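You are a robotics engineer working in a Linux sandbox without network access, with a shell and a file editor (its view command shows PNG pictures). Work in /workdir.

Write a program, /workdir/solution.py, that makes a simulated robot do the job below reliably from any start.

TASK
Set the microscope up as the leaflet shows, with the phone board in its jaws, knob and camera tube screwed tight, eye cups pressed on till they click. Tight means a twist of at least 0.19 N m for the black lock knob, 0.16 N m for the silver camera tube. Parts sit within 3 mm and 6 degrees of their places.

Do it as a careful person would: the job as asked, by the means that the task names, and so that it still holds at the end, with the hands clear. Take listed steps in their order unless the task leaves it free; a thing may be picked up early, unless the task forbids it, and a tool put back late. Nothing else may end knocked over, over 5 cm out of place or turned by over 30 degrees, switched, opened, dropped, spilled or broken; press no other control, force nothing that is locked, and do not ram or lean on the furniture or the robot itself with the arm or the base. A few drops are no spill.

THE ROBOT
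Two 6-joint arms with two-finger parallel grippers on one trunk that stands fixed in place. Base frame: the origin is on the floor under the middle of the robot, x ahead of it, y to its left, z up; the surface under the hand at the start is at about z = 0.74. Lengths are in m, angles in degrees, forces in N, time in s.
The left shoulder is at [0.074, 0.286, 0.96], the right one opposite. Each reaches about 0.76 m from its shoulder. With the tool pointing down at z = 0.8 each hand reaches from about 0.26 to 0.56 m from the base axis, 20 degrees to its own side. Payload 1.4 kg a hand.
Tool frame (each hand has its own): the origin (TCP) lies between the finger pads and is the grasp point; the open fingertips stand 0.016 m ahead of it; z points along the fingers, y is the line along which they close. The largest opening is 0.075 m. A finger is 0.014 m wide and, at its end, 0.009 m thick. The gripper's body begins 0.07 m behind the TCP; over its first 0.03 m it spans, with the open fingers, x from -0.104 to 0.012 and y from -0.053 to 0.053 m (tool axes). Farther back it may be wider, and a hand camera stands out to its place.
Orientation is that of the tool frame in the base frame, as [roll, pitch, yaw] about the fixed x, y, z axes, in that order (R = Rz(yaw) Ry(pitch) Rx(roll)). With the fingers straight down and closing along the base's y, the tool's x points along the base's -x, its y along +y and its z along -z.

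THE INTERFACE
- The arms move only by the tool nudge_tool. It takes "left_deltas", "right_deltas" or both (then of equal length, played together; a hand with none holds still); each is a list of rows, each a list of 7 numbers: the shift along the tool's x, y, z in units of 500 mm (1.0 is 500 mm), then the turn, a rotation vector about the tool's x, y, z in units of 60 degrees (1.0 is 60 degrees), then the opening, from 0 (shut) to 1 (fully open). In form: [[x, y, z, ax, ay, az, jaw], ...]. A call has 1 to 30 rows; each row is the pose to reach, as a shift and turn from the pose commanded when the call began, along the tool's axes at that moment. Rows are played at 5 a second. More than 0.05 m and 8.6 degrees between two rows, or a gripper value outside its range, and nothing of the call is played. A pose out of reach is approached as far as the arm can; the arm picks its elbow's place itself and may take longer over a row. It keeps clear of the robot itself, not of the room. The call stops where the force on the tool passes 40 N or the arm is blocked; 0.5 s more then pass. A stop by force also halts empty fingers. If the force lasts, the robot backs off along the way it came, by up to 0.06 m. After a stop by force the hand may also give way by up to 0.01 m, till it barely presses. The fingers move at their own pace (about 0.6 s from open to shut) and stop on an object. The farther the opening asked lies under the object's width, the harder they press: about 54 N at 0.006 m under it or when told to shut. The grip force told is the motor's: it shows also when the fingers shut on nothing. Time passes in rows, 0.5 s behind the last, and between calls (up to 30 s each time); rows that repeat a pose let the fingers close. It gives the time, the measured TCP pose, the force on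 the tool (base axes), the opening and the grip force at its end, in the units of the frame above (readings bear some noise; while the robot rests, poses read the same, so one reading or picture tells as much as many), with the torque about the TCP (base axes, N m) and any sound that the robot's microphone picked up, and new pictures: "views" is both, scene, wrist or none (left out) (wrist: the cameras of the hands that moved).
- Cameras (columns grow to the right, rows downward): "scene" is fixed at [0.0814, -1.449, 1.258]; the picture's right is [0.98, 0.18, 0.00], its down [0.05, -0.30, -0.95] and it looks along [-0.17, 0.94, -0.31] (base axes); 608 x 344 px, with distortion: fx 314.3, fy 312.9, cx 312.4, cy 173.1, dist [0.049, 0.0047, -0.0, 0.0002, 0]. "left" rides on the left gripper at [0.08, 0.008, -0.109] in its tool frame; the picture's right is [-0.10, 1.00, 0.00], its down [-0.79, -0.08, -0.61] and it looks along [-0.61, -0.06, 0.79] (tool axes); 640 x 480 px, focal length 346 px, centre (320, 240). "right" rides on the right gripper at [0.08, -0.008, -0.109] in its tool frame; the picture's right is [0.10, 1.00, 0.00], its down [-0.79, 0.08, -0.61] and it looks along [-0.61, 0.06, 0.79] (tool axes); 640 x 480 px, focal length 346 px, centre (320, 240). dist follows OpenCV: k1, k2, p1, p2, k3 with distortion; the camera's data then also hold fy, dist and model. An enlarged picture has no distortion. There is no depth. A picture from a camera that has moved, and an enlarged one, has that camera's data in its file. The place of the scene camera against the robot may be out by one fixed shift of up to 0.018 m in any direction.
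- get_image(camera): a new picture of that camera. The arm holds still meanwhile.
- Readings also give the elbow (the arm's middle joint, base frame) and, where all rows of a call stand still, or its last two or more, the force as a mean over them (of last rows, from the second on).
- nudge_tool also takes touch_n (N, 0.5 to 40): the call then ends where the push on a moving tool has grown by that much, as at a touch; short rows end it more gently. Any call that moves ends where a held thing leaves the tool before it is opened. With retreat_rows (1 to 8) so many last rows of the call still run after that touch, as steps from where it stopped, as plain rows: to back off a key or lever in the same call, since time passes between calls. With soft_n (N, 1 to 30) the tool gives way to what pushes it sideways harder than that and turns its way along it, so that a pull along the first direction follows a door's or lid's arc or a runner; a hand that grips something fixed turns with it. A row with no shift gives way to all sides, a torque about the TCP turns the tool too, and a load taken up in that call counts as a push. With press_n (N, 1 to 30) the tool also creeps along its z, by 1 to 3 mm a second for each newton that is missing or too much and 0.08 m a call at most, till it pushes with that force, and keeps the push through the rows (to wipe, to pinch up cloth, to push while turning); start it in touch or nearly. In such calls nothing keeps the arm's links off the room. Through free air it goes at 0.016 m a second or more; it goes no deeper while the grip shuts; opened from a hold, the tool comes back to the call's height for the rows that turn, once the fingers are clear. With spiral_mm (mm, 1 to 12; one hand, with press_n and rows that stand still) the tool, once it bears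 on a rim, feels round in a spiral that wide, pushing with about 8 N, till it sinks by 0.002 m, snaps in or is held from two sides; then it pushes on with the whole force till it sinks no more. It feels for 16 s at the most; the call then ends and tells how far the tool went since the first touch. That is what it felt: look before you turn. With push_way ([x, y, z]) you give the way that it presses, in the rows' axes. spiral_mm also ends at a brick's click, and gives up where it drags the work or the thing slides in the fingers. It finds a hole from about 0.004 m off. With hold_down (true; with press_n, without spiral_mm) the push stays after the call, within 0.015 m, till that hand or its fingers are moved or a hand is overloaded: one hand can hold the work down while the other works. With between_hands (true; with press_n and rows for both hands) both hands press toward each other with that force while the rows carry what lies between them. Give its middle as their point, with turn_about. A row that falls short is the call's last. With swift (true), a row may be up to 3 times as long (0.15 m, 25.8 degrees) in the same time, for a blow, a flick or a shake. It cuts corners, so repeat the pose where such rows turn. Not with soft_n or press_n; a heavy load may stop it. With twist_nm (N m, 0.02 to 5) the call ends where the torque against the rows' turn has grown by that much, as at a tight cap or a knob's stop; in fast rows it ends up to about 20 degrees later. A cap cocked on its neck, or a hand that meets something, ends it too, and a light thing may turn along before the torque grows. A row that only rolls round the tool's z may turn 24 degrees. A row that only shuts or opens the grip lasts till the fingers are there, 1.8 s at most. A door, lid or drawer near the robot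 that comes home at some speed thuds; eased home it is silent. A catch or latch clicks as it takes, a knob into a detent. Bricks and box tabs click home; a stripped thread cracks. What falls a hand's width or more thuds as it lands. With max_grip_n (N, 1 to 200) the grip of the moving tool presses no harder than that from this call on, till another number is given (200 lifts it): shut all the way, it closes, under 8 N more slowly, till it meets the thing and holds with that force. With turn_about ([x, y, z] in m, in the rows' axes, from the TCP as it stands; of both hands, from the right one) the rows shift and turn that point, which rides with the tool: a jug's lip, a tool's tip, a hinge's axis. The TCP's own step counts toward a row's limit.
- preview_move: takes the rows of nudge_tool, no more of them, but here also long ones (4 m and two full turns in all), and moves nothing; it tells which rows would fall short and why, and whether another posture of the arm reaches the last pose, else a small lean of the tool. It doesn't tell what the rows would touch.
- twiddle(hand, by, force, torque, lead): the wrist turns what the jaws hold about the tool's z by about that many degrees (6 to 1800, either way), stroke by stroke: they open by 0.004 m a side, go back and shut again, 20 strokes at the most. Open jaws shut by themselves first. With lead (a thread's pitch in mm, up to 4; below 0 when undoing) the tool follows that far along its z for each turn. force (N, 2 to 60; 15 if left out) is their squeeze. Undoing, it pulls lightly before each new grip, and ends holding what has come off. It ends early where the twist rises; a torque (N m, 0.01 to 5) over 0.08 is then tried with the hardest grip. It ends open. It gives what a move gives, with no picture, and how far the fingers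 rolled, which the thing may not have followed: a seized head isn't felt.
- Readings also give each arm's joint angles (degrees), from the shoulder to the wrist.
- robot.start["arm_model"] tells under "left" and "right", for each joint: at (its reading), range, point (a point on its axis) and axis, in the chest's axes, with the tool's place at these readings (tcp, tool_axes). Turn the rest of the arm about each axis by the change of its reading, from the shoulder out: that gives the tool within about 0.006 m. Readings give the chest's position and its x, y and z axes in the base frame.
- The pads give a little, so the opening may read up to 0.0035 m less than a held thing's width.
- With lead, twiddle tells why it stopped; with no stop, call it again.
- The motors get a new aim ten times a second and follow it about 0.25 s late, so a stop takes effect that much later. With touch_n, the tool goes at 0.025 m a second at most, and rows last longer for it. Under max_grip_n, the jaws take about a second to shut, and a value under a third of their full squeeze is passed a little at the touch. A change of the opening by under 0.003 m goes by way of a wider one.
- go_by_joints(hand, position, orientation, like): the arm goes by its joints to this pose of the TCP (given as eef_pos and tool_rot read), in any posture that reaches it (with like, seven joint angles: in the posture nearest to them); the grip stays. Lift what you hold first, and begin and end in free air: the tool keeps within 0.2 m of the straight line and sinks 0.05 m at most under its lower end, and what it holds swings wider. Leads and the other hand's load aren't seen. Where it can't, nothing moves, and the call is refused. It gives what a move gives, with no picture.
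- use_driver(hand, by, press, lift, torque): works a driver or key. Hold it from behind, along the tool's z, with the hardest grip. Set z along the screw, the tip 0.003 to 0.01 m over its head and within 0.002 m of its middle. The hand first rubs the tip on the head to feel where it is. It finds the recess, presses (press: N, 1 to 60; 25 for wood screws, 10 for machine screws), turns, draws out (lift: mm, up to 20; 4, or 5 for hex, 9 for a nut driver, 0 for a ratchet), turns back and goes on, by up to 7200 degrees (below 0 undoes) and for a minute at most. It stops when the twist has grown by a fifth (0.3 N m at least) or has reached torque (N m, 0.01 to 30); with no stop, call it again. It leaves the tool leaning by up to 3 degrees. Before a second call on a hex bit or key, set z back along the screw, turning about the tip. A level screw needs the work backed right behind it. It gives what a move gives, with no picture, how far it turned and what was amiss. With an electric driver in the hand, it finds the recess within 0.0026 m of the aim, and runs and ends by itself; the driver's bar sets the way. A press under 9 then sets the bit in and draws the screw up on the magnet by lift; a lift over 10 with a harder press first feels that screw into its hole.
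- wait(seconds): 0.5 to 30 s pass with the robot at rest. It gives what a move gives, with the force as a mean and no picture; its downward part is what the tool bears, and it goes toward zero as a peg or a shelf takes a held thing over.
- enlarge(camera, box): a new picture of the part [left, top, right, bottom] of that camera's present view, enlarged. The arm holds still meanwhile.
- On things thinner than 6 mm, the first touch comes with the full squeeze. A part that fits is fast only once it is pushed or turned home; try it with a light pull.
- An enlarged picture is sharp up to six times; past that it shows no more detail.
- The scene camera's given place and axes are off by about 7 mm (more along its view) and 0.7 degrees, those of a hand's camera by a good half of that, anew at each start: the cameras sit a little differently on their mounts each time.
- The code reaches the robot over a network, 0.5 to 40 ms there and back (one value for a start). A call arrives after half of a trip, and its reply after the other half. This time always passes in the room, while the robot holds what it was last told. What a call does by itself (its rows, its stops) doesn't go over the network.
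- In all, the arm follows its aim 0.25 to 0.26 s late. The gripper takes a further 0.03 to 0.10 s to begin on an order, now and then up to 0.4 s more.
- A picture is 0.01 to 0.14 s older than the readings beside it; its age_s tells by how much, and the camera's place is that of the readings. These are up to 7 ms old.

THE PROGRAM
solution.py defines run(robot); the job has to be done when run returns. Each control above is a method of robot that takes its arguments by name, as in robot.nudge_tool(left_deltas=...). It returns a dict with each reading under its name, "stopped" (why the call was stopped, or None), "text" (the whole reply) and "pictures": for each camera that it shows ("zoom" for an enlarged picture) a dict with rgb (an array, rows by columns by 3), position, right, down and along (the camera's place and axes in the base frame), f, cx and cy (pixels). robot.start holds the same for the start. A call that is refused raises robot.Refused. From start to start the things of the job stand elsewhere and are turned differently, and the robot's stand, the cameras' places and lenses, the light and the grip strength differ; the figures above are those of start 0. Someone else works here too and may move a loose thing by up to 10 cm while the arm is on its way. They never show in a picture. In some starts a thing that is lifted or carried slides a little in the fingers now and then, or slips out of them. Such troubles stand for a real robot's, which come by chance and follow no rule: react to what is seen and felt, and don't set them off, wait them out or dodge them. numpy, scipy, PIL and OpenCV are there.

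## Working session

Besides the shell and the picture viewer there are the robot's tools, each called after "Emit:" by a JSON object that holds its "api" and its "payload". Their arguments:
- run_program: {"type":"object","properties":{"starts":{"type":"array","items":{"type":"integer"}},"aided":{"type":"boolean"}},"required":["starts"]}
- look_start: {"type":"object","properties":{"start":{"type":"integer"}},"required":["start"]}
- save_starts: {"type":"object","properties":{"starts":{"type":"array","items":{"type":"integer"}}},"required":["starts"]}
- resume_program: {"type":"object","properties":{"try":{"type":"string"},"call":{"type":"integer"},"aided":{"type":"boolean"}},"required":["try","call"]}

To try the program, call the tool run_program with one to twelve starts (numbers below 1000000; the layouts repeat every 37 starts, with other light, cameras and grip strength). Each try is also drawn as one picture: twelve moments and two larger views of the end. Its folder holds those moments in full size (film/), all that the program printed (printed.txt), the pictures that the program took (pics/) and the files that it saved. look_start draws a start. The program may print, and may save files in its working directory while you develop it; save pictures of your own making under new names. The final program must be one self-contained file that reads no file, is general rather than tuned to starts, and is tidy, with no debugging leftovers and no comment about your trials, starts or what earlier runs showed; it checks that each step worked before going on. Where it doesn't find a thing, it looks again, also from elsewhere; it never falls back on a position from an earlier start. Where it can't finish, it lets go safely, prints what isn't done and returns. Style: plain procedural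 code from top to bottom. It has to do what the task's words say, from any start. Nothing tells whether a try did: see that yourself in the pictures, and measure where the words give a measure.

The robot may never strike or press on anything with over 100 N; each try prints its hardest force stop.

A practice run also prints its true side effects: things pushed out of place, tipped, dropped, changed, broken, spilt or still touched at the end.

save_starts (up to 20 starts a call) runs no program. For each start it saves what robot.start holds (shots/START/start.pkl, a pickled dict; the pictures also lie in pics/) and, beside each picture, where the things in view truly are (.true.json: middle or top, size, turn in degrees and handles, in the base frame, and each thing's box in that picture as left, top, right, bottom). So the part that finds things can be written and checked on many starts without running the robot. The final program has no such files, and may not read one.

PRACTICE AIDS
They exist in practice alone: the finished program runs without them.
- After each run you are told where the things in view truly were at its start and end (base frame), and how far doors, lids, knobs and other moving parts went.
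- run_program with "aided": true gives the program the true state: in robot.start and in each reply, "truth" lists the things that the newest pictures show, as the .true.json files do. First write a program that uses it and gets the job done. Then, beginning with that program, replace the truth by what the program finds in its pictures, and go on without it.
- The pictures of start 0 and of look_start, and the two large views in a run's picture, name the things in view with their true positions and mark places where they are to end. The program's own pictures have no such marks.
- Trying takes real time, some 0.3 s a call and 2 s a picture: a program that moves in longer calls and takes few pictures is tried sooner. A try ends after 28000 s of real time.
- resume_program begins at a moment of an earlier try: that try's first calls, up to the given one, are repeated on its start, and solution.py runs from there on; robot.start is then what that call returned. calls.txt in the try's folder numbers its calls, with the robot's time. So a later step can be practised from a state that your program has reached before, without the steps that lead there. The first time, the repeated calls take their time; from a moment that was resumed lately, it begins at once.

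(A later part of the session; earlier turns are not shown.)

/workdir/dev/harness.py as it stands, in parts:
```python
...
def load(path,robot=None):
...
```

```bash
cd /workdir; cat src/60_search.py
```

```text
# ----------------------------------------------------------------------------------------------
# Finding things: poses on a grid are rated by colours and edges, and the best ones are fitted
# ----------------------------------------------------------------------------------------------

def add_maps(view):
    """At half size: how much each pixel looks like each paint, and how near it is to an edge of each direction."""
    rgb = cv2.pyrDown(view["rgb"]).astype(np.float32)
    least = np.minimum.reduce(cv2.split(rgb))
    low, high = np.percentile(least, (80, 96))
    rgb = rgb * np.float32(PALETTE[PAINT["table"]] / np.median(rgb[(least >= low) & (least <= high)], 0)) + 8
    mean = rgb @ np.full(3, 1 / 3, np.float32)
    tints, paints = rgb / mean[..., None] - 1, []
    for name, colour in zip(COLOURS, np.float32(PALETTE + 8)):
        tint, light = colour / colour.mean() - 1, np.log(mean / colour.mean())
        depth = np.clip(tints @ tint / (tint @ tint + 1e-6), 0.6, 1.7)
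        off_tint = norm(tints - depth[..., None] * tint) / ((0.16 if name == "black" else 0.08) + 0.16 * norm(tint))
        darkest = {"black": -3, "silver": -1.1, "blue": -1, "white": -0.3, "table": -0.25, "foam": -0.3}.get(name, -0.7)
        paints.append(np.exp(-off_tint ** 2 / 2 - (light - np.clip(light, darkest, 0.5)) ** 2 / 0.06))
    paints[PAINT["glass"]] = np.max([paints[PAINT[name]] for name in ("glass", "black", "silver")], 0)
    right, down = (cv2.Sobel(view["tones"], -1, *order, scale=1 / 8) for order in ((1, 0), (0, 1)))
    xx, yy, xy = (np.einsum("...i,...i", *pair) for pair in ((right, right), (down, down), (right, down)))
    level, slant = (xx - yy) / (xx + yy + 5), 2 * xy / (xx + yy + 5)
    edges = [np.uint8(np.maximum(cv2.addWeighted(level, np.cos(a), slant, np.sin(a), 0), 0) * 255) for a in np.arange(8) * np.pi / 4]
    view["paints"] = np.uint8(np.array(paints) * 255)
    view["edges"] = {size: np.array([cv2.blur(cv2.dilate(e, np.ones((size, size), np.uint8)), (3, 3))[::2, ::2] for e in edges])
                     for size in (5, 11)}


def add_known(world, view, things):
    """At half size: how far off the known things and the hand are, and where they account for the colour seen."""
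    if "paints" not in view:
        add_maps(view)
    pixels = np.stack(np.meshgrid(*(np.arange(3.0, n, 8) for n in view["size"])), -1)
    depth, paint, _, owner = (v.reshape(*pixels.shape[:2], -1).repeat(4, 0).repeat(4, 1)[..., 0]
                              for v in cast(scene_of(world, view, things), rays_of(view, pixels).reshape(-1, 3)))
    view["depth"] = np.pad(np.float32(np.minimum(depth, 9))[1:-1, 1:-1], 1)
    view["known"] = np.isin(owner, [k for k, t in enumerate(things) if t["kind"] in ("leaflet", "carton")]) | (owner >= len(things))
    for p in np.unique(paint[owner >= 0]):
        view["known"] |= (cv2.dilate(np.uint8((paint == p) & (owner >= 0)), None, iterations=3) > 0) & (view["paints"][p] > 100)


def half_pixels(view, x, y, z):
    """Where points in the camera's axes fall in the half-size maps, as one number each."""
    (cx, cy), (width, height) = view["centre"].tolist(), (view["size"] // 2).tolist()
    scale = view["f"] / 2 / np.maximum(z, 0.01)
    return np.int32(np.clip(y * scale + (cy + 1) / 2, 0, height - 1)) * width + np.int32(np.clip(x * scale + (cx + 1) / 2, 0, width - 1))


@functools.cache
def template(kind, round_about, down):
    """Edge points with their directions, and points on faces with their paints, as seen from one side."""
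    shape = shape_of(kind)
    view = {"f": 500.0, "centre": np.array([319.5, 319.5]), "size": np.array([640, 640])}
    at = shift(z=max(0.35, 3 * shape["radius"])) @ turn("y", 180 - 15 * down) @ turn("z", -20 * round_about) @ \
        shift(*-shape["middle"])
    line, rng = outline(view, [(shape, at)], 0, 120), np.random.default_rng(0)
    weights = np.cumsum(sureness(line["change"]) + 0.3 * line["border"])
    picked = np.searchsorted(weights, (np.arange(48) * 0.618034 % 1) * weights[-1])
    ends = shape["points"][shape["edges"][line["edges"][picked]]]
    rays = rays_of(view, np.stack(np.meshgrid(*np.linspace(line["pixels"].min(0), line["pixels"].max(0), 50).T), -1))
    depth, paint = cast([(shape, at)], rays.reshape(-1, 3))[:2]
    grid = paint.reshape(50, 50).astype(np.uint8)
    inner = (cv2.erode(grid, None) == cv2.dilate(grid, None)).ravel()
    weights = np.isfinite(depth) * (inner + 0.01)
    weights /= np.maximum(np.bincount(paint, weights)[paint], 2) ** 0.75
    spots = rng.choice(len(paint), 24, p=weights / weights.sum())
    faces = apply(inverse(at), rays.reshape(-1, 3)[spots] * depth[spots, None])
    return np.float32(faces.T), paint[spots], np.float32(line["points"][picked].T), np.float32(unit(ends[:, 1] - ends[:, 0]).T)


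def rate(view, kind, poses, fine):
    """For many poses of a thing: the shares of its edges and of its colours that are there, and the share in sight."""
    local = np.float32(inverse(view["camera"]) @ poses)
    spin, place, n = local[:, :3, :3], local[:, :3, 3:], 48 if fine else 16
    way = -np.einsum("ni,nij->nj", apply(local, shape_of(kind)["middle"]), spin)
    sides = np.round(np.degrees(np.arctan2(way[:, 1], way[:, 0])) / 20) % 18 * 13 + np.round(np.degrees(np.arccos(unit(way)[:, 2])) / 15)
    sides, which = np.unique(sides.astype(int), return_inverse=True)
    faces, paints, points, tangents = (np.array(v) for v in zip(*(template(kind, *divmod(int(s), 13)) for s in sides)))
    x, y, z = np.moveaxis(spin @ faces[which, :, :n // 2] + place, 1, 0)
    spots = half_pixels(view, x, y, z)
    seen = np.float32(view["depth"].take(spots) > z - 0.015)
    colours = np.einsum("ij,ij->i", view["paints"].take(paints[which, :n // 2] * view["depth"].size + spots), seen)
    shown = seen @ np.ones(n // 2, np.float32)
    colours, edges = colours / 255 / (shown + 0.2), np.zeros(len(poses))
    some = np.flatnonzero(colours > 0.45)
    x, y, z = np.moveaxis(spin[some] @ points[which[some], :, :n] + place[some], 1, 0)
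    dx, dy, dz = np.moveaxis(spin[some] @ tangents[which[some], :, :n], 1, 0)
    spots = half_pixels(view, x, y, z)
    seen = np.float32(view["depth"].take(spots) > z - 0.015)
    normal = np.int32(np.arctan2(dx * z - x * dz, y * dz - dy * z) * (8 / np.pi) + 8.5) % 8
    met = view["edges"][5 if fine else 11].take(normal * view["depth"].size + spots)
    edges[some] = np.einsum("ij,ij->i", met, seen) / 255 / (seen @ np.ones(n, np.float32) + 1)
    return edges, colours, shown / (n // 2)


def view_worth(views, places, radius):
    """How good each picture is for a thing of this radius at each of these places."""
    worth = []
    for view in views:
        local = apply(inverse(view["camera"]), places)
        x, y, z = local.T[:, None] + 0.7 * radius * np.array([[0, 1, -1, 0, 0], [0, 0, 0, 1, -1], [0] * 5])[..., None]
        seen = view["depth"].take(half_pixels(view, x, y, z)) > np.maximum(z - radius - 0.03, 0.01)
        worth.append(seen.mean(0) ** 3 / np.maximum(norm(local), 0.2 + radius) ** 2)
    return np.array(worth)


def rate_all(views, kind, poses, fine, count):
    """The ratings of many poses, each from the pictures that show its place best."""
    shape = shape_of(kind)
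    places, which = np.unique(np.round(apply(poses, shape["middle"]) / 0.02).astype(int) @ [1, 1000, 1000000],
                              return_index=True, return_inverse=True)[1:]
    worth = view_worth(views, apply(poses[places], shape["middle"]), shape["radius"])
    worth *= worth >= np.sort(worth, 0)[-min(count, len(views))]
    total, weight = np.zeros(len(poses)), np.zeros(len(poses))
    for view, good in zip(views, worth):
        chosen = np.flatnonzero(good[which] > 0.3)
        for some in np.array_split(chosen, len(chosen) // 5000 + 1) if len(chosen) else ():
            edges, colours, seen = rate(view, kind, poses[some], fine)
            total[some] += edges * colours * seen ** 2
            weight[some] += seen ** 2
    return total / (weight + 0.1)


def floor_at(world, places):
    """The height of the table, or of the tray or the base on it, under these places."""
    floor = np.full(len(places), TABLE)
    for thing in present(world, "tray", "base"):
        _, _, half, _, high = thing["shape"]["solids"][0]
        floor[(np.abs(apply(inverse(thing["at"]), places)[:, :2]) < half).all(1)] = TABLE + high
    return floor


def table_room(world, points):
    """How far points are beyond the table's near edge."""
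    return points[..., 0] - world["edge"][0] - world["edge"][1] * points[..., 1]


def likely_places(views, kind, region, step):
    """The places on a grid near which some picture shows the thing's main colour beside an edge."""
    shape = shape_of(kind)
    places = np.stack(np.meshgrid(*(np.arange(low, high, step) for low, high in region), [TABLE + 0.015]), -1).reshape(-1, 3)
    worth = view_worth(views, places, 0.01)
    worth *= worth >= np.sort(worth, 0)[-min(2, len(views))]
    likely = np.zeros(len(places), bool)
    size = np.ones((min(int(shape["radius"] * 700), 90) + 3,) * 2, np.uint8)
    for view, good in zip(views, worth > 0):
        if good.any():
            near = np.minimum(cv2.dilate(view["paints"][shape["main"]] * ~view["known"], None), view["edges"][5].max(0))
            spots = half_pixels(view, *apply(inverse(view["camera"]), places[good]).T)
            likely[good] |= cv2.dilate(cv2.blur(near, (3, 3)), size).take(spots) > 130
    return places[likely]


def distinct(kind, poses, scores, count, apart):
    """The best poses that differ from each other by so many metres at some corner."""
    shape = shape_of(kind)
    marks = shape["middle"] + np.vstack([np.zeros(3), np.eye(3) * shape["radius"] * 0.6])
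    order = np.argsort(-scores)[:4000]
    alike = likenesses(kind)
    marks = marks[[0, 3]] if len(alike) > 2 else marks
    spots, kept = apply(poses[order], marks), []
    while len(order) and len(kept) < count:
        kept.append(order[0])
        others = (norm(spots[:, None] - apply(poses[order[0]] @ alike[:2], marks)).max(2) > apart).all(1)
        order, spots = order[others], spots[others]
    return poses[kept], scores[kept]


def leaning_candidates(world, views, kind, poses):
    """Poses near these at which a thing seems to lie if it may lean on something."""
    shape, rng = shape_of(kind), world["dice"]
    for size in (1, 1, 0.6, 0.35) if len(poses) else ():
        pivots = pose(None, apply(poses, shape["middle"]))
        turns = Rotation.from_rotvec(rng.normal(0, 0.2 * size, (250 * len(poses), 3))).as_matrix()
        nudges = pose(turns, rng.normal(0, size * np.array([0.002, 0.002, 0.004]), (len(turns), 3))).reshape(250, -1, 4, 4)
        tried = (pivots @ nudges @ inverse(pivots) @ poses).reshape(-1, 4, 4)
        tried = np.concatenate([poses, tried[(tried[:, 2, :3] @ shape["skin"].T + tried[:, 2, 3:] > TABLE - 0.002).all(1)]])
        poses = distinct(kind, tried, rate_all(views, kind, tried, True, 3), 6, 0.25 * shape["radius"] + 0.003)[0]
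    return [at for at in poses[:3] if unclaimed(world, kind, at)]


def candidates(world, views, kind, region, rests, count, spread=3):
    """The poses in a region at which a thing of this kind most seems to lie."""
    shape = shape_of(kind)
    step = 0.004 + 0.07 * shape["radius"]
    places = likely_places(views, kind, region, step)
    places = places[table_room(world, places) > 0]
    places[:, 2] = floor_at(world, places) if shape["radius"] < 0.1 else TABLE
    found, ratings = [np.zeros((0, 4, 4))], [np.zeros(0)]
    for rest in rests if len(places) else ():
        alike = KINDS[kind][1] if abs(rest[2, 2]) > 0.999 else 1
        gap = min(np.degrees(1.6 * step / shape["radius"]), 24)
        spins = turn("z", np.array([-90.0]) if kind in BYSTANDERS else np.arange(0, 360 / alike, gap if alike <= 2 else 360))
        poses = (shift(*places.T)[:, None] @ (spins @ rest)).reshape(-1, 4, 4)
        poses = distinct(kind, poses, rate_all(views, kind, poses, False, min(spread, 2)), 40, 2 * step)[0]
        nudges = np.stack(np.meshgrid(*[np.linspace(-0.9, 0.9, 5)] * 2, np.linspace(-0.8, 0.8, 5 if alike <= 2 else 1)), -1).reshape(-1, 3)
        pivots = pose(None, apply(poses, shape["middle"]))[:, None]
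        poses = (pivots @ shift(*nudges.T[:2] * step) @ turn("z", nudges[:, 2] * gap) @ inverse(pivots) @ poses[:, None]).reshape(-1, 4, 4)
        found.append(poses)
    for tray in present(world, "tray"):
        found += [tray["at"] @ mm(*at, foot) @ turn("z", np.arange(4) * 90.0) for kinds, at, _, foot in TRAY_HOLES if kind in kinds]
    poses = np.concatenate(found)
    if not len(poses):
        return []
    poses, ratings = distinct(kind, poses, rate_all(views, kind, poses, True, spread), 3 * count, 0.25 * shape["radius"] + 0.003)
    free = [k for k, at in enumerate(poses) if unclaimed(world, kind, at)][:count]
    return [poses[k] for k in free if ratings[k] > max(0.15, 0.6 * ratings[free[0]])]


def colour_match(view, shape, at):
    """For a thing at this pose in the camera's axes: how well its colours are there and end at its rim, and its share in sight."""
    corners = project(view, apply(at, shape["points"]))
    step = max(2.0, np.ptp(corners, axis=0).max() / 26)
    pixels = np.stack(np.meshgrid(*map(np.arange, corners.min(0) - 4 * step, corners.max(0) + 5 * step, [step] * 2)), -1)
    rays = rays_of(view, pixels)
    depth, paint = (v.reshape(rays.shape[:2]) for v in cast([(shape, at)], rays.reshape(-1, 3))[:2])
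    spots, inside = half_pixels(view, *np.moveaxis(rays, -1, 0)), np.isfinite(depth)
    clear = view["depth"].take(spots) > np.minimum(depth, apply(at, shape["middle"])[2] + 9 * inside) - 0.005
    near, far = (cv2.dilate(np.uint8(inside), None, iterations=n) for n in (1, 3))
    ring = spots[(far > near) & clear & ~view["known"].take(spots)]
    spilt = view["paints"][shape["main"]].take(ring) / 255 @ (1 - view["paints"][PAINT["silver"]].take(ring) / 255) / (len(ring) + 20)
    weights = (inside & clear) * (0.1 + (cv2.erode(np.uint8(paint), None) == cv2.dilate(np.uint8(paint), None)))
    own = (view["paints"].take(paint * view["depth"].size + spots) * weights).sum() / 255 / (weights.sum() + 0.5)
    return own * (1 - spilt) ** 2, (inside & clear).sum() / (inside.sum() + 1)


def shading_match(view, shape, at):
    """For a thing of one colour at this pose in the camera's axes: how well its upper faces are the bright ones."""
    corners = project(view, apply(at, shape["points"]))
    pixels = np.stack(np.meshgrid(*map(np.arange, np.floor(corners.min(0)), corners.max(0) + 1)), -1)
    depth, paint, normal, _ = cast([(shape, at)], rays_of(view, pixels).reshape(-1, 3))
    inner = cv2.erode(np.uint8((paint == shape["main"]) & np.isfinite(depth)).reshape(pixels.shape[:2]), None, iterations=2) > 0
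    if inner.sum() < 30:
        return 0.7
    upward = cv2.GaussianBlur(np.float32(normal @ view["camera"][2, :3]).reshape(inner.shape), (0, 0), 1.1)
    a, b = (v[inner] - v[inner].mean() for v in (upward, sample(view["tones"], pixels)[..., 0]))
    return np.clip(0.4 + 0.8 * (a @ b) / (norm(a) * norm(b) + 1e-6), 0.4, 1.1)


def judge(world, views, kind, at, others, sizes, count):
    """Fits a supposed thing to its best pictures in turn; gives a score of up to 1 and the fitted pose."""
    shape = shape_of(kind)
    worth = view_worth(views, apply(at, shape["middle"])[None], shape["radius"])[:, 0]
    spread, shake = upright_spread(shape, at, *sizes), upright_spread(shape, at, 1.5, 1.5, 0.4, 0.4)
    total, weight = 0.0, 0.12
    for k in np.argsort(-worth)[:min(count, (worth > 0.3).sum())]:
        view = views[k]
        scene = scene_of(world, view, others)
        fit = match(view, [(shape, inverse(view["camera"]) @ at)] + scene, 0, spread + shake, 80)
        if fit:
            colours, seen = colour_match(view, shape, fit["at"])
            colours *= shading_match(view, shape, fit["at"]) if kind == "jaw" else 1
            total += fit["fit"] * colours * np.exp(-max(fit["surprise"] - 2.5, 0) / 4) * seen ** 2
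            weight += seen ** 2
            if believable(fit):
                at = at @ from_twist(spread @ np.linalg.solve(spread + shake, fit["moved"]))
                spread = spread - spread @ np.linalg.solve(np.eye(6) + fit["information"] @ (spread + shake), fit["information"]) @ spread
            if weight > 1 and total < 0.15 * weight:
                break
    return total / weight, at


def solid_distance(shape, points):
    """How far points, given in a thing's axes, lie outside its plain solids."""
    flat, least = np.float32(points.reshape(-1, 3).T), np.float32(np.inf)
    for at, form, half, low, high in shape["solids"]:
        x, y, z = np.float32(at[:3, :3].T) @ flat - np.float32(at[:3, 3] @ at[:3, :3] + [0, 0, (low + high) / 2])[:, None]
        x, y = (np.abs(x) - float(half[0]), np.abs(y) - float(half[1])) if form == "square" else (np.sqrt(x * x + y * y) - float(half[0]), -1)
        z = np.abs(z) - float(high - low) / 2
        outside = np.sqrt(np.maximum(x, 0) ** 2 + np.maximum(y, np.float32(0)) ** 2 + np.maximum(z, 0) ** 2)
        least = np.minimum(least, outside + np.minimum(np.maximum(np.maximum(x, y), z), 0))
    return least.reshape(points.shape[:-1])


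def overlap(world, shape, at, thing):
    """The share of either of two things' surfaces that lies in the other."""
    between = inverse(place_of(world, thing)) @ at
    if norm(apply(between, shape["middle"]) - thing["shape"]["middle"]) > shape["radius"] + thing["shape"]["radius"]:
        return 0.0
    return max((solid_distance(thing["shape"], apply(between, shape["skin"])) < 0.001).mean(),
               (solid_distance(shape, apply(inverse(between), thing["shape"]["skin"])) < 0.001).mean())


def unclaimed(world, kind, at):
    """Whether no known thing is where this one would be; the tray and the base may hold a part of it."""
    return all(overlap(world, shape_of(kind), at, thing) < (0.45 if thing["kind"] in ("tray", "base", "stand") else 0.12)
               for thing in present(world))


def settle(world, thing, guess, fitted, across):
    """Enters a found thing; one that is much as a resting guess has it is taken to be at that guess's height."""
    shape = thing["shape"]
    rise = np.inf if guess is None else (apply(fitted, shape["middle"]) - apply(guess, shape["middle"]))[2]
    resting = abs(rise) < 0.003 + 0.04 * shape["radius"] or thing["kind"] not in GRIPS
    if resting and guess[2, 2] > 0.999 and fitted[2, 2] > 0.99:
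        middle = apply(fitted, shape["middle"]) - rise * UP
        at, sizes = pose(None, middle) @ turn("z", heading(fitted)) @ shift(*-shape["middle"]), (across, 0.4, 0.3, 5)
    elif resting and angle_between(guess[2, :3], fitted[2, :3]) < 6:
        at, sizes = shift(z=-rise) @ fitted, (across, 0.8, 2.5, 5)
    else:
        at, sizes = fitted, (across, 2.5, 5, 5)
    put_thing(world, thing, at, upright_spread(shape, at, *sizes))
    lowest = apply(at, shape["points"])[:, 2].min()
    thing["sunk"] = max(floor_at(world, at[None, :3, 3])[0] - lowest, 0.0) * (thing["kind"] in GRIPS and at[2, 2] > 0.98)
    if thing["kind"] == "board" and abs(lowest - TABLE - STAND_HEIGHT * MM) < 0.002:
        stand = next(t for t in world["things"] if t["kind"] == "stand")
        put_thing(world, stand, at @ mm(z=-STAND_HEIGHT), spread_of(0.1, 0.1, 0.1, 0.1))


def guesses_for(world, views, kind, region, care):
    """How a thing may lie in a region: for each way a score, the resting pose that was tried if any, and the fitted pose.

    With care 0 one picture will do, with 2 any part may have fallen over, and with 3 it may lean on something."""
    rests = rest_poses(kind)[0] if kind in TOP_HEAVY or (care > 1 and kind in GRIPS) else [shift(*-shape_of(kind)["middle"][:2])]
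    rests, known, guesses = rests + [mm(z=STAND_HEIGHT)] * (kind == "board"), present(world), []
    poses = candidates(world, views, kind, region, rests, 4 + 4 * (len(rests) > 2), 3 if care else 1)
    for guess in poses:
        score, fitted = judge(world, views, kind, guess, known, *(((3, 1.5, 4, 6), 4) if care else ((12, 12, 4, 6), 1)))
        guesses.append((score * (1 if guess[2, 2] > 0.999 or kind in TOP_HEAVY else 0.85), guess, fitted if care else guess))
    if care > 2 and kind in GRIPS and max([score for score, _, _ in guesses], default=1) < 0.6:
        for guess in leaning_candidates(world, views, kind, np.array(poses + [fitted for _, _, fitted in guesses])):
            score, fitted = judge(world, views, kind, guess, known, (3, 3, 6, 6), 4)
            guesses.append((0.85 * score, None, fitted))
    return guesses


def search(world, views, kinds, region, care=1):
    """Looks for the missing things of these kinds in the pictures, the surest first; gives those that it found.

    Places that looked a little like a thing are kept as leads."""
    found, wanted = [], [t for t in world["things"] if t["lost"] and t["kind"] in kinds and not t["on"]]
    for _ in range(3):
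        missing = dict.fromkeys(t["kind"] for t in wanted if t["lost"])
        if not missing or not views:
            break
        before = len(found)
        for view in views:
            add_known(world, view, present(world))
        guesses = [(*guess, kind) for kind in missing for guess in guesses_for(world, views, kind, region, care)]
        for score, guess, fitted, kind in sorted(guesses, key=lambda g: -g[0]):
            thing = next((t for t in wanted if t["lost"] and t["kind"] == kind), None)
            enough = 0.15 if kind in BYSTANDERS else 0.3 if care < 3 else 0.4 if kind in PALE else 0.25
            if thing and score > enough and unclaimed(world, kind, fitted):
                settle(world, thing, guess, fitted, 4 if care else 25)
                thing["score"] = score
                found.append(thing)
            if care < 3 and score > 0.06:
                world["leads"].append((score, kind, fitted))
        if len(found) == before or care > 2:
            break
    return found


def find_leaflet(world, views):
    """Finds the leaflet, which stands at the back facing the robot, by the pattern of its panels."""
    ink = np.float32([list(row) for row in LEAFLET_INK.split()])
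    cells = apply(SHEET, np.stack(np.meshgrid(np.arange(-202.5, 210, 15), np.arange(114.5, -148, -15), 0), -1).reshape(-1, 3) * MM)
    for view in views:
        add_known(world, view, present(world))
        light = np.log(cv2.pyrDown(view["rgb"]).min(2) + np.float32(20))
        view["ink"] = cv2.GaussianBlur(np.minimum(cv2.blur(cv2.dilate(light, np.ones((21, 21))), (15, 15)) - light, 1.1), (0, 0), 1.8)

    def likeness(spots, every):
        poses, due = shift(spots[:, 0], spots[:, 1], TABLE) @ turn("z", spots[:, 2]), ink.ravel()[::every]
        total = np.zeros(len(spots))
        for view in views:
            local = np.float32(inverse(view["camera"]) @ poses)
            some = np.flatnonzero((local[:, 2, 3] > 0.15) & (norm(local[:, :2, 3]) < 1.2 * local[:, 2, 3]))
            x, y, z = np.moveaxis(local[some, :3, :3] @ np.float32(cells[::every].T) + local[some, :3, 3:], 1, 0)
            pixels = half_pixels(view, x, y, z)
            seen, dark = np.float32(view["depth"].take(pixels) > z), view["ink"].take(pixels)
            count = seen.sum(1, keepdims=True) + 1e-3
            a, b = ((v - (v * seen).sum(1, keepdims=True) / count) * seen for v in (dark, due))
            total[some] += np.maximum((a * b).sum(1) / (norm(a) * norm(b) + 1e-3), 0) ** 4 * count[:, 0] * every / ink.size
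        return total

    def grid(*axes):
        return np.stack(np.meshgrid(*axes), -1).reshape(-1, 3)

    spots = grid(np.arange(0.48, 0.86, 0.014), np.arange(-0.45, 0.3, 0.016), np.arange(-102, -77, 6))
    for every, kept, size in ((3, 12, 0.5), (1, 1, 0.2)):
        spots = (spots[np.argsort(-likeness(spots, every))[:kept], None] + grid(*[(-1, 0, 1)] * 3) * [0.014, 0.016, 6] * size).reshape(-1, 3)
    scores = likeness(spots, 1)
    if scores.max() > 0.4:
        x, y, yaw = spots[scores.argmax()]
        leaflet = next(t for t in world["things"] if t["kind"] == "leaflet")
        put_thing(world, leaflet, shift(x, y, TABLE) @ turn("z", yaw), spread_of(3, 0.1, 0.1, 1))


def find_table_edge(world, views):
    """Finds the table's near edge, the longest straight step from dark to light: its x at y = 0, and its slope."""
    xs, ys = np.arange(0, 0.42, 0.004), np.arange(-0.6, 0.6, 0.02)
    cells, steps, counts = np.stack(np.meshgrid(xs, ys, TABLE), -1)[:, :, 0], 0.0, 0.5
    for view in views:
        add_known(world, view, present(world))
        x, y, z = np.moveaxis(apply(inverse(view["camera"]), cells), -1, 0)
        pixels = half_pixels(view, x, y, z)
        light = np.log(cv2.pyrDown(view["rgb"]).min(2) + np.float32(20)).take(pixels)
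        seen = (view["depth"].take(pixels) > z) & (z > 0.05)
        seen = seen[:, 2:] & seen[:, :-2]
        steps, counts = steps + seen * np.clip(light[:, 2:] - light[:, :-2], -0.15, 0.15), counts + seen
    lines = np.stack(np.meshgrid(np.arange(0.05, 0.4, 0.002), np.arange(-0.2, 0.2, 0.005)), -1).reshape(-1, 2)
    columns = np.clip(np.round((lines[:, :1] + lines[:, 1:] * ys) / 0.004).astype(int) - 1, 0, len(xs) - 3)
    world["edge"] = lines[(steps / counts)[np.arange(len(ys)), columns].sum(1).argmax()]


def review(world, views, things):
    """Learns from earlier pictures where these things are, and then places those pictures' cameras anew."""
    now = {hand: world[hand]["read"] for hand in HANDS}
    for view in views:
        note_joints(world, view["hand"], view["q"])
        study(world, view, things, others=False)
    for view in views:
        note_joints(world, view["hand"], view["q"])
        view["camera"] = camera_of(world, view["hand"])
    for hand in HANDS:
        note_joints(world, hand, now[hand])
```

```bash
cd /workdir; cat tmp/simB.txt | tail -1; ls runs | wc -l; cat runs/04[0-2]*/log.txt | grep -a "PRINT" | sed 's/.*PRINT//' | sort | uniq -c | sort -rn | head -30; grep -a "left the fingers" runs/*/log.txt | cut -c1-120; python - <<'E'
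import json,glob,re
for s in range(20):
    B={}
    for f in glob.glob(f'/workdir/shots/{s}/**/*.true.json',recursive=True):
        d=json.load(open(f)); d=d if isinstance(d,list) else d.get('things',d)
        for t in d:
            if 'base' in t['name']: B=t
    print(s,{k:v for k,v in B.items() if k in('centre','turn','yaw','turn_deg','middle')} or B,end='; ')
E
```

```text
18 85s rows 3192 calls 254: jaw+2 22s; board [skew 3.6]; lamp+3 28s [skew 15.1]
94
     32  Trying again: the base is not where it was.
     10  Trying again: the lamp did not get to its place.
      8  Trying again: the jaw is not where it was.
      8  Trying again: the fingers did not get round the column.
      7  Trying again: the fingers did not close on the jaw as they should.
      4  Trying again: the lamp is not where it was.
      4  Trying again: the column is not where it was.
      4  Trying again: no way was found to bring the jaw to its place.
      3  Trying again: the fingers did not get round the plate.
      3  Trying again: the fingers did not close on the column as they should.
      2  Trying again: the lamp was not found.
      2  Trying again: the fingers did not get round the lamp.
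      2  Trying again: no way was found to bring the plate to its place.
      2  Trying again: no way was found to bring the lamp to its place.
      1  Trying again: the plate is not where it was.
      1  Trying again: the fingers did not get round the tube.
      1  Trying again: the fingers did not get round the jaw.
      1  Trying again: the fingers did not get round the body.
      1  Trying again: the fingers did not close on the plate as they should.
      1  Trying again: the base was not found.
      1  Trying again: the arm found no free way.
0 {'centre': [0.422, -0.122, 0.773], 'yaw': -92.0}; 1 {'centre': [0.484, -0.18, 0.773], 'yaw': -89.0}; 2 {'centre': [0.329, -0.06, 0.773], 'yaw': -89.0}; 3 {'centre': [0.403, -0.05, 0.773], 'yaw': -90.0}; 4 {'centre': [0.334, -0.116, 0.773], 'yaw': 91.0}; 5 {'centre': [0.409, -0.129, 0.773], 'yaw': 178.0}; 6 {'centre': [0.271, -0.123, 0.773], 'yaw': -93.0}; 7 {'centre': [0.454, -0.15, 0.773], 'yaw': -90.0}; 8 {'centre': [0.352, -0.013, 0.773], 'yaw': -93.0}; 9 {'centre': [0.4, -0.174, 0.773], 'yaw': -96.0}; 10 {'centre': [0.346, -0.11, 0.773], 'yaw': -87.0}; 11 {'centre': [0.293, -0.092, 0.773], 'yaw': -90.0}; 12 {'centre': [0.521, -0.024, 0.773], 'yaw': 11.0}; 13 {'centre': [0.277, -0.158, 0.773], 'yaw': -94.0}; 14 {'centre': [0.415, -0.187, 0.773], 'yaw': -121.0}; 15 {'centre': [0.285, -0.097, 0.773], 'yaw': -92.0}; 16 {'centre': [0.398, -0.129, 0.773], 'yaw': 82.0}; 17 {'centre': [0.411, -0.057, 0.773], 'yaw': -89.0}; 18 {'centre': [0.378, -0.101, 0.773], 'yaw': -93.0}; 19 {'centre': [0.373, -0.164, 0.773], 'yaw': -179.0}; 
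```

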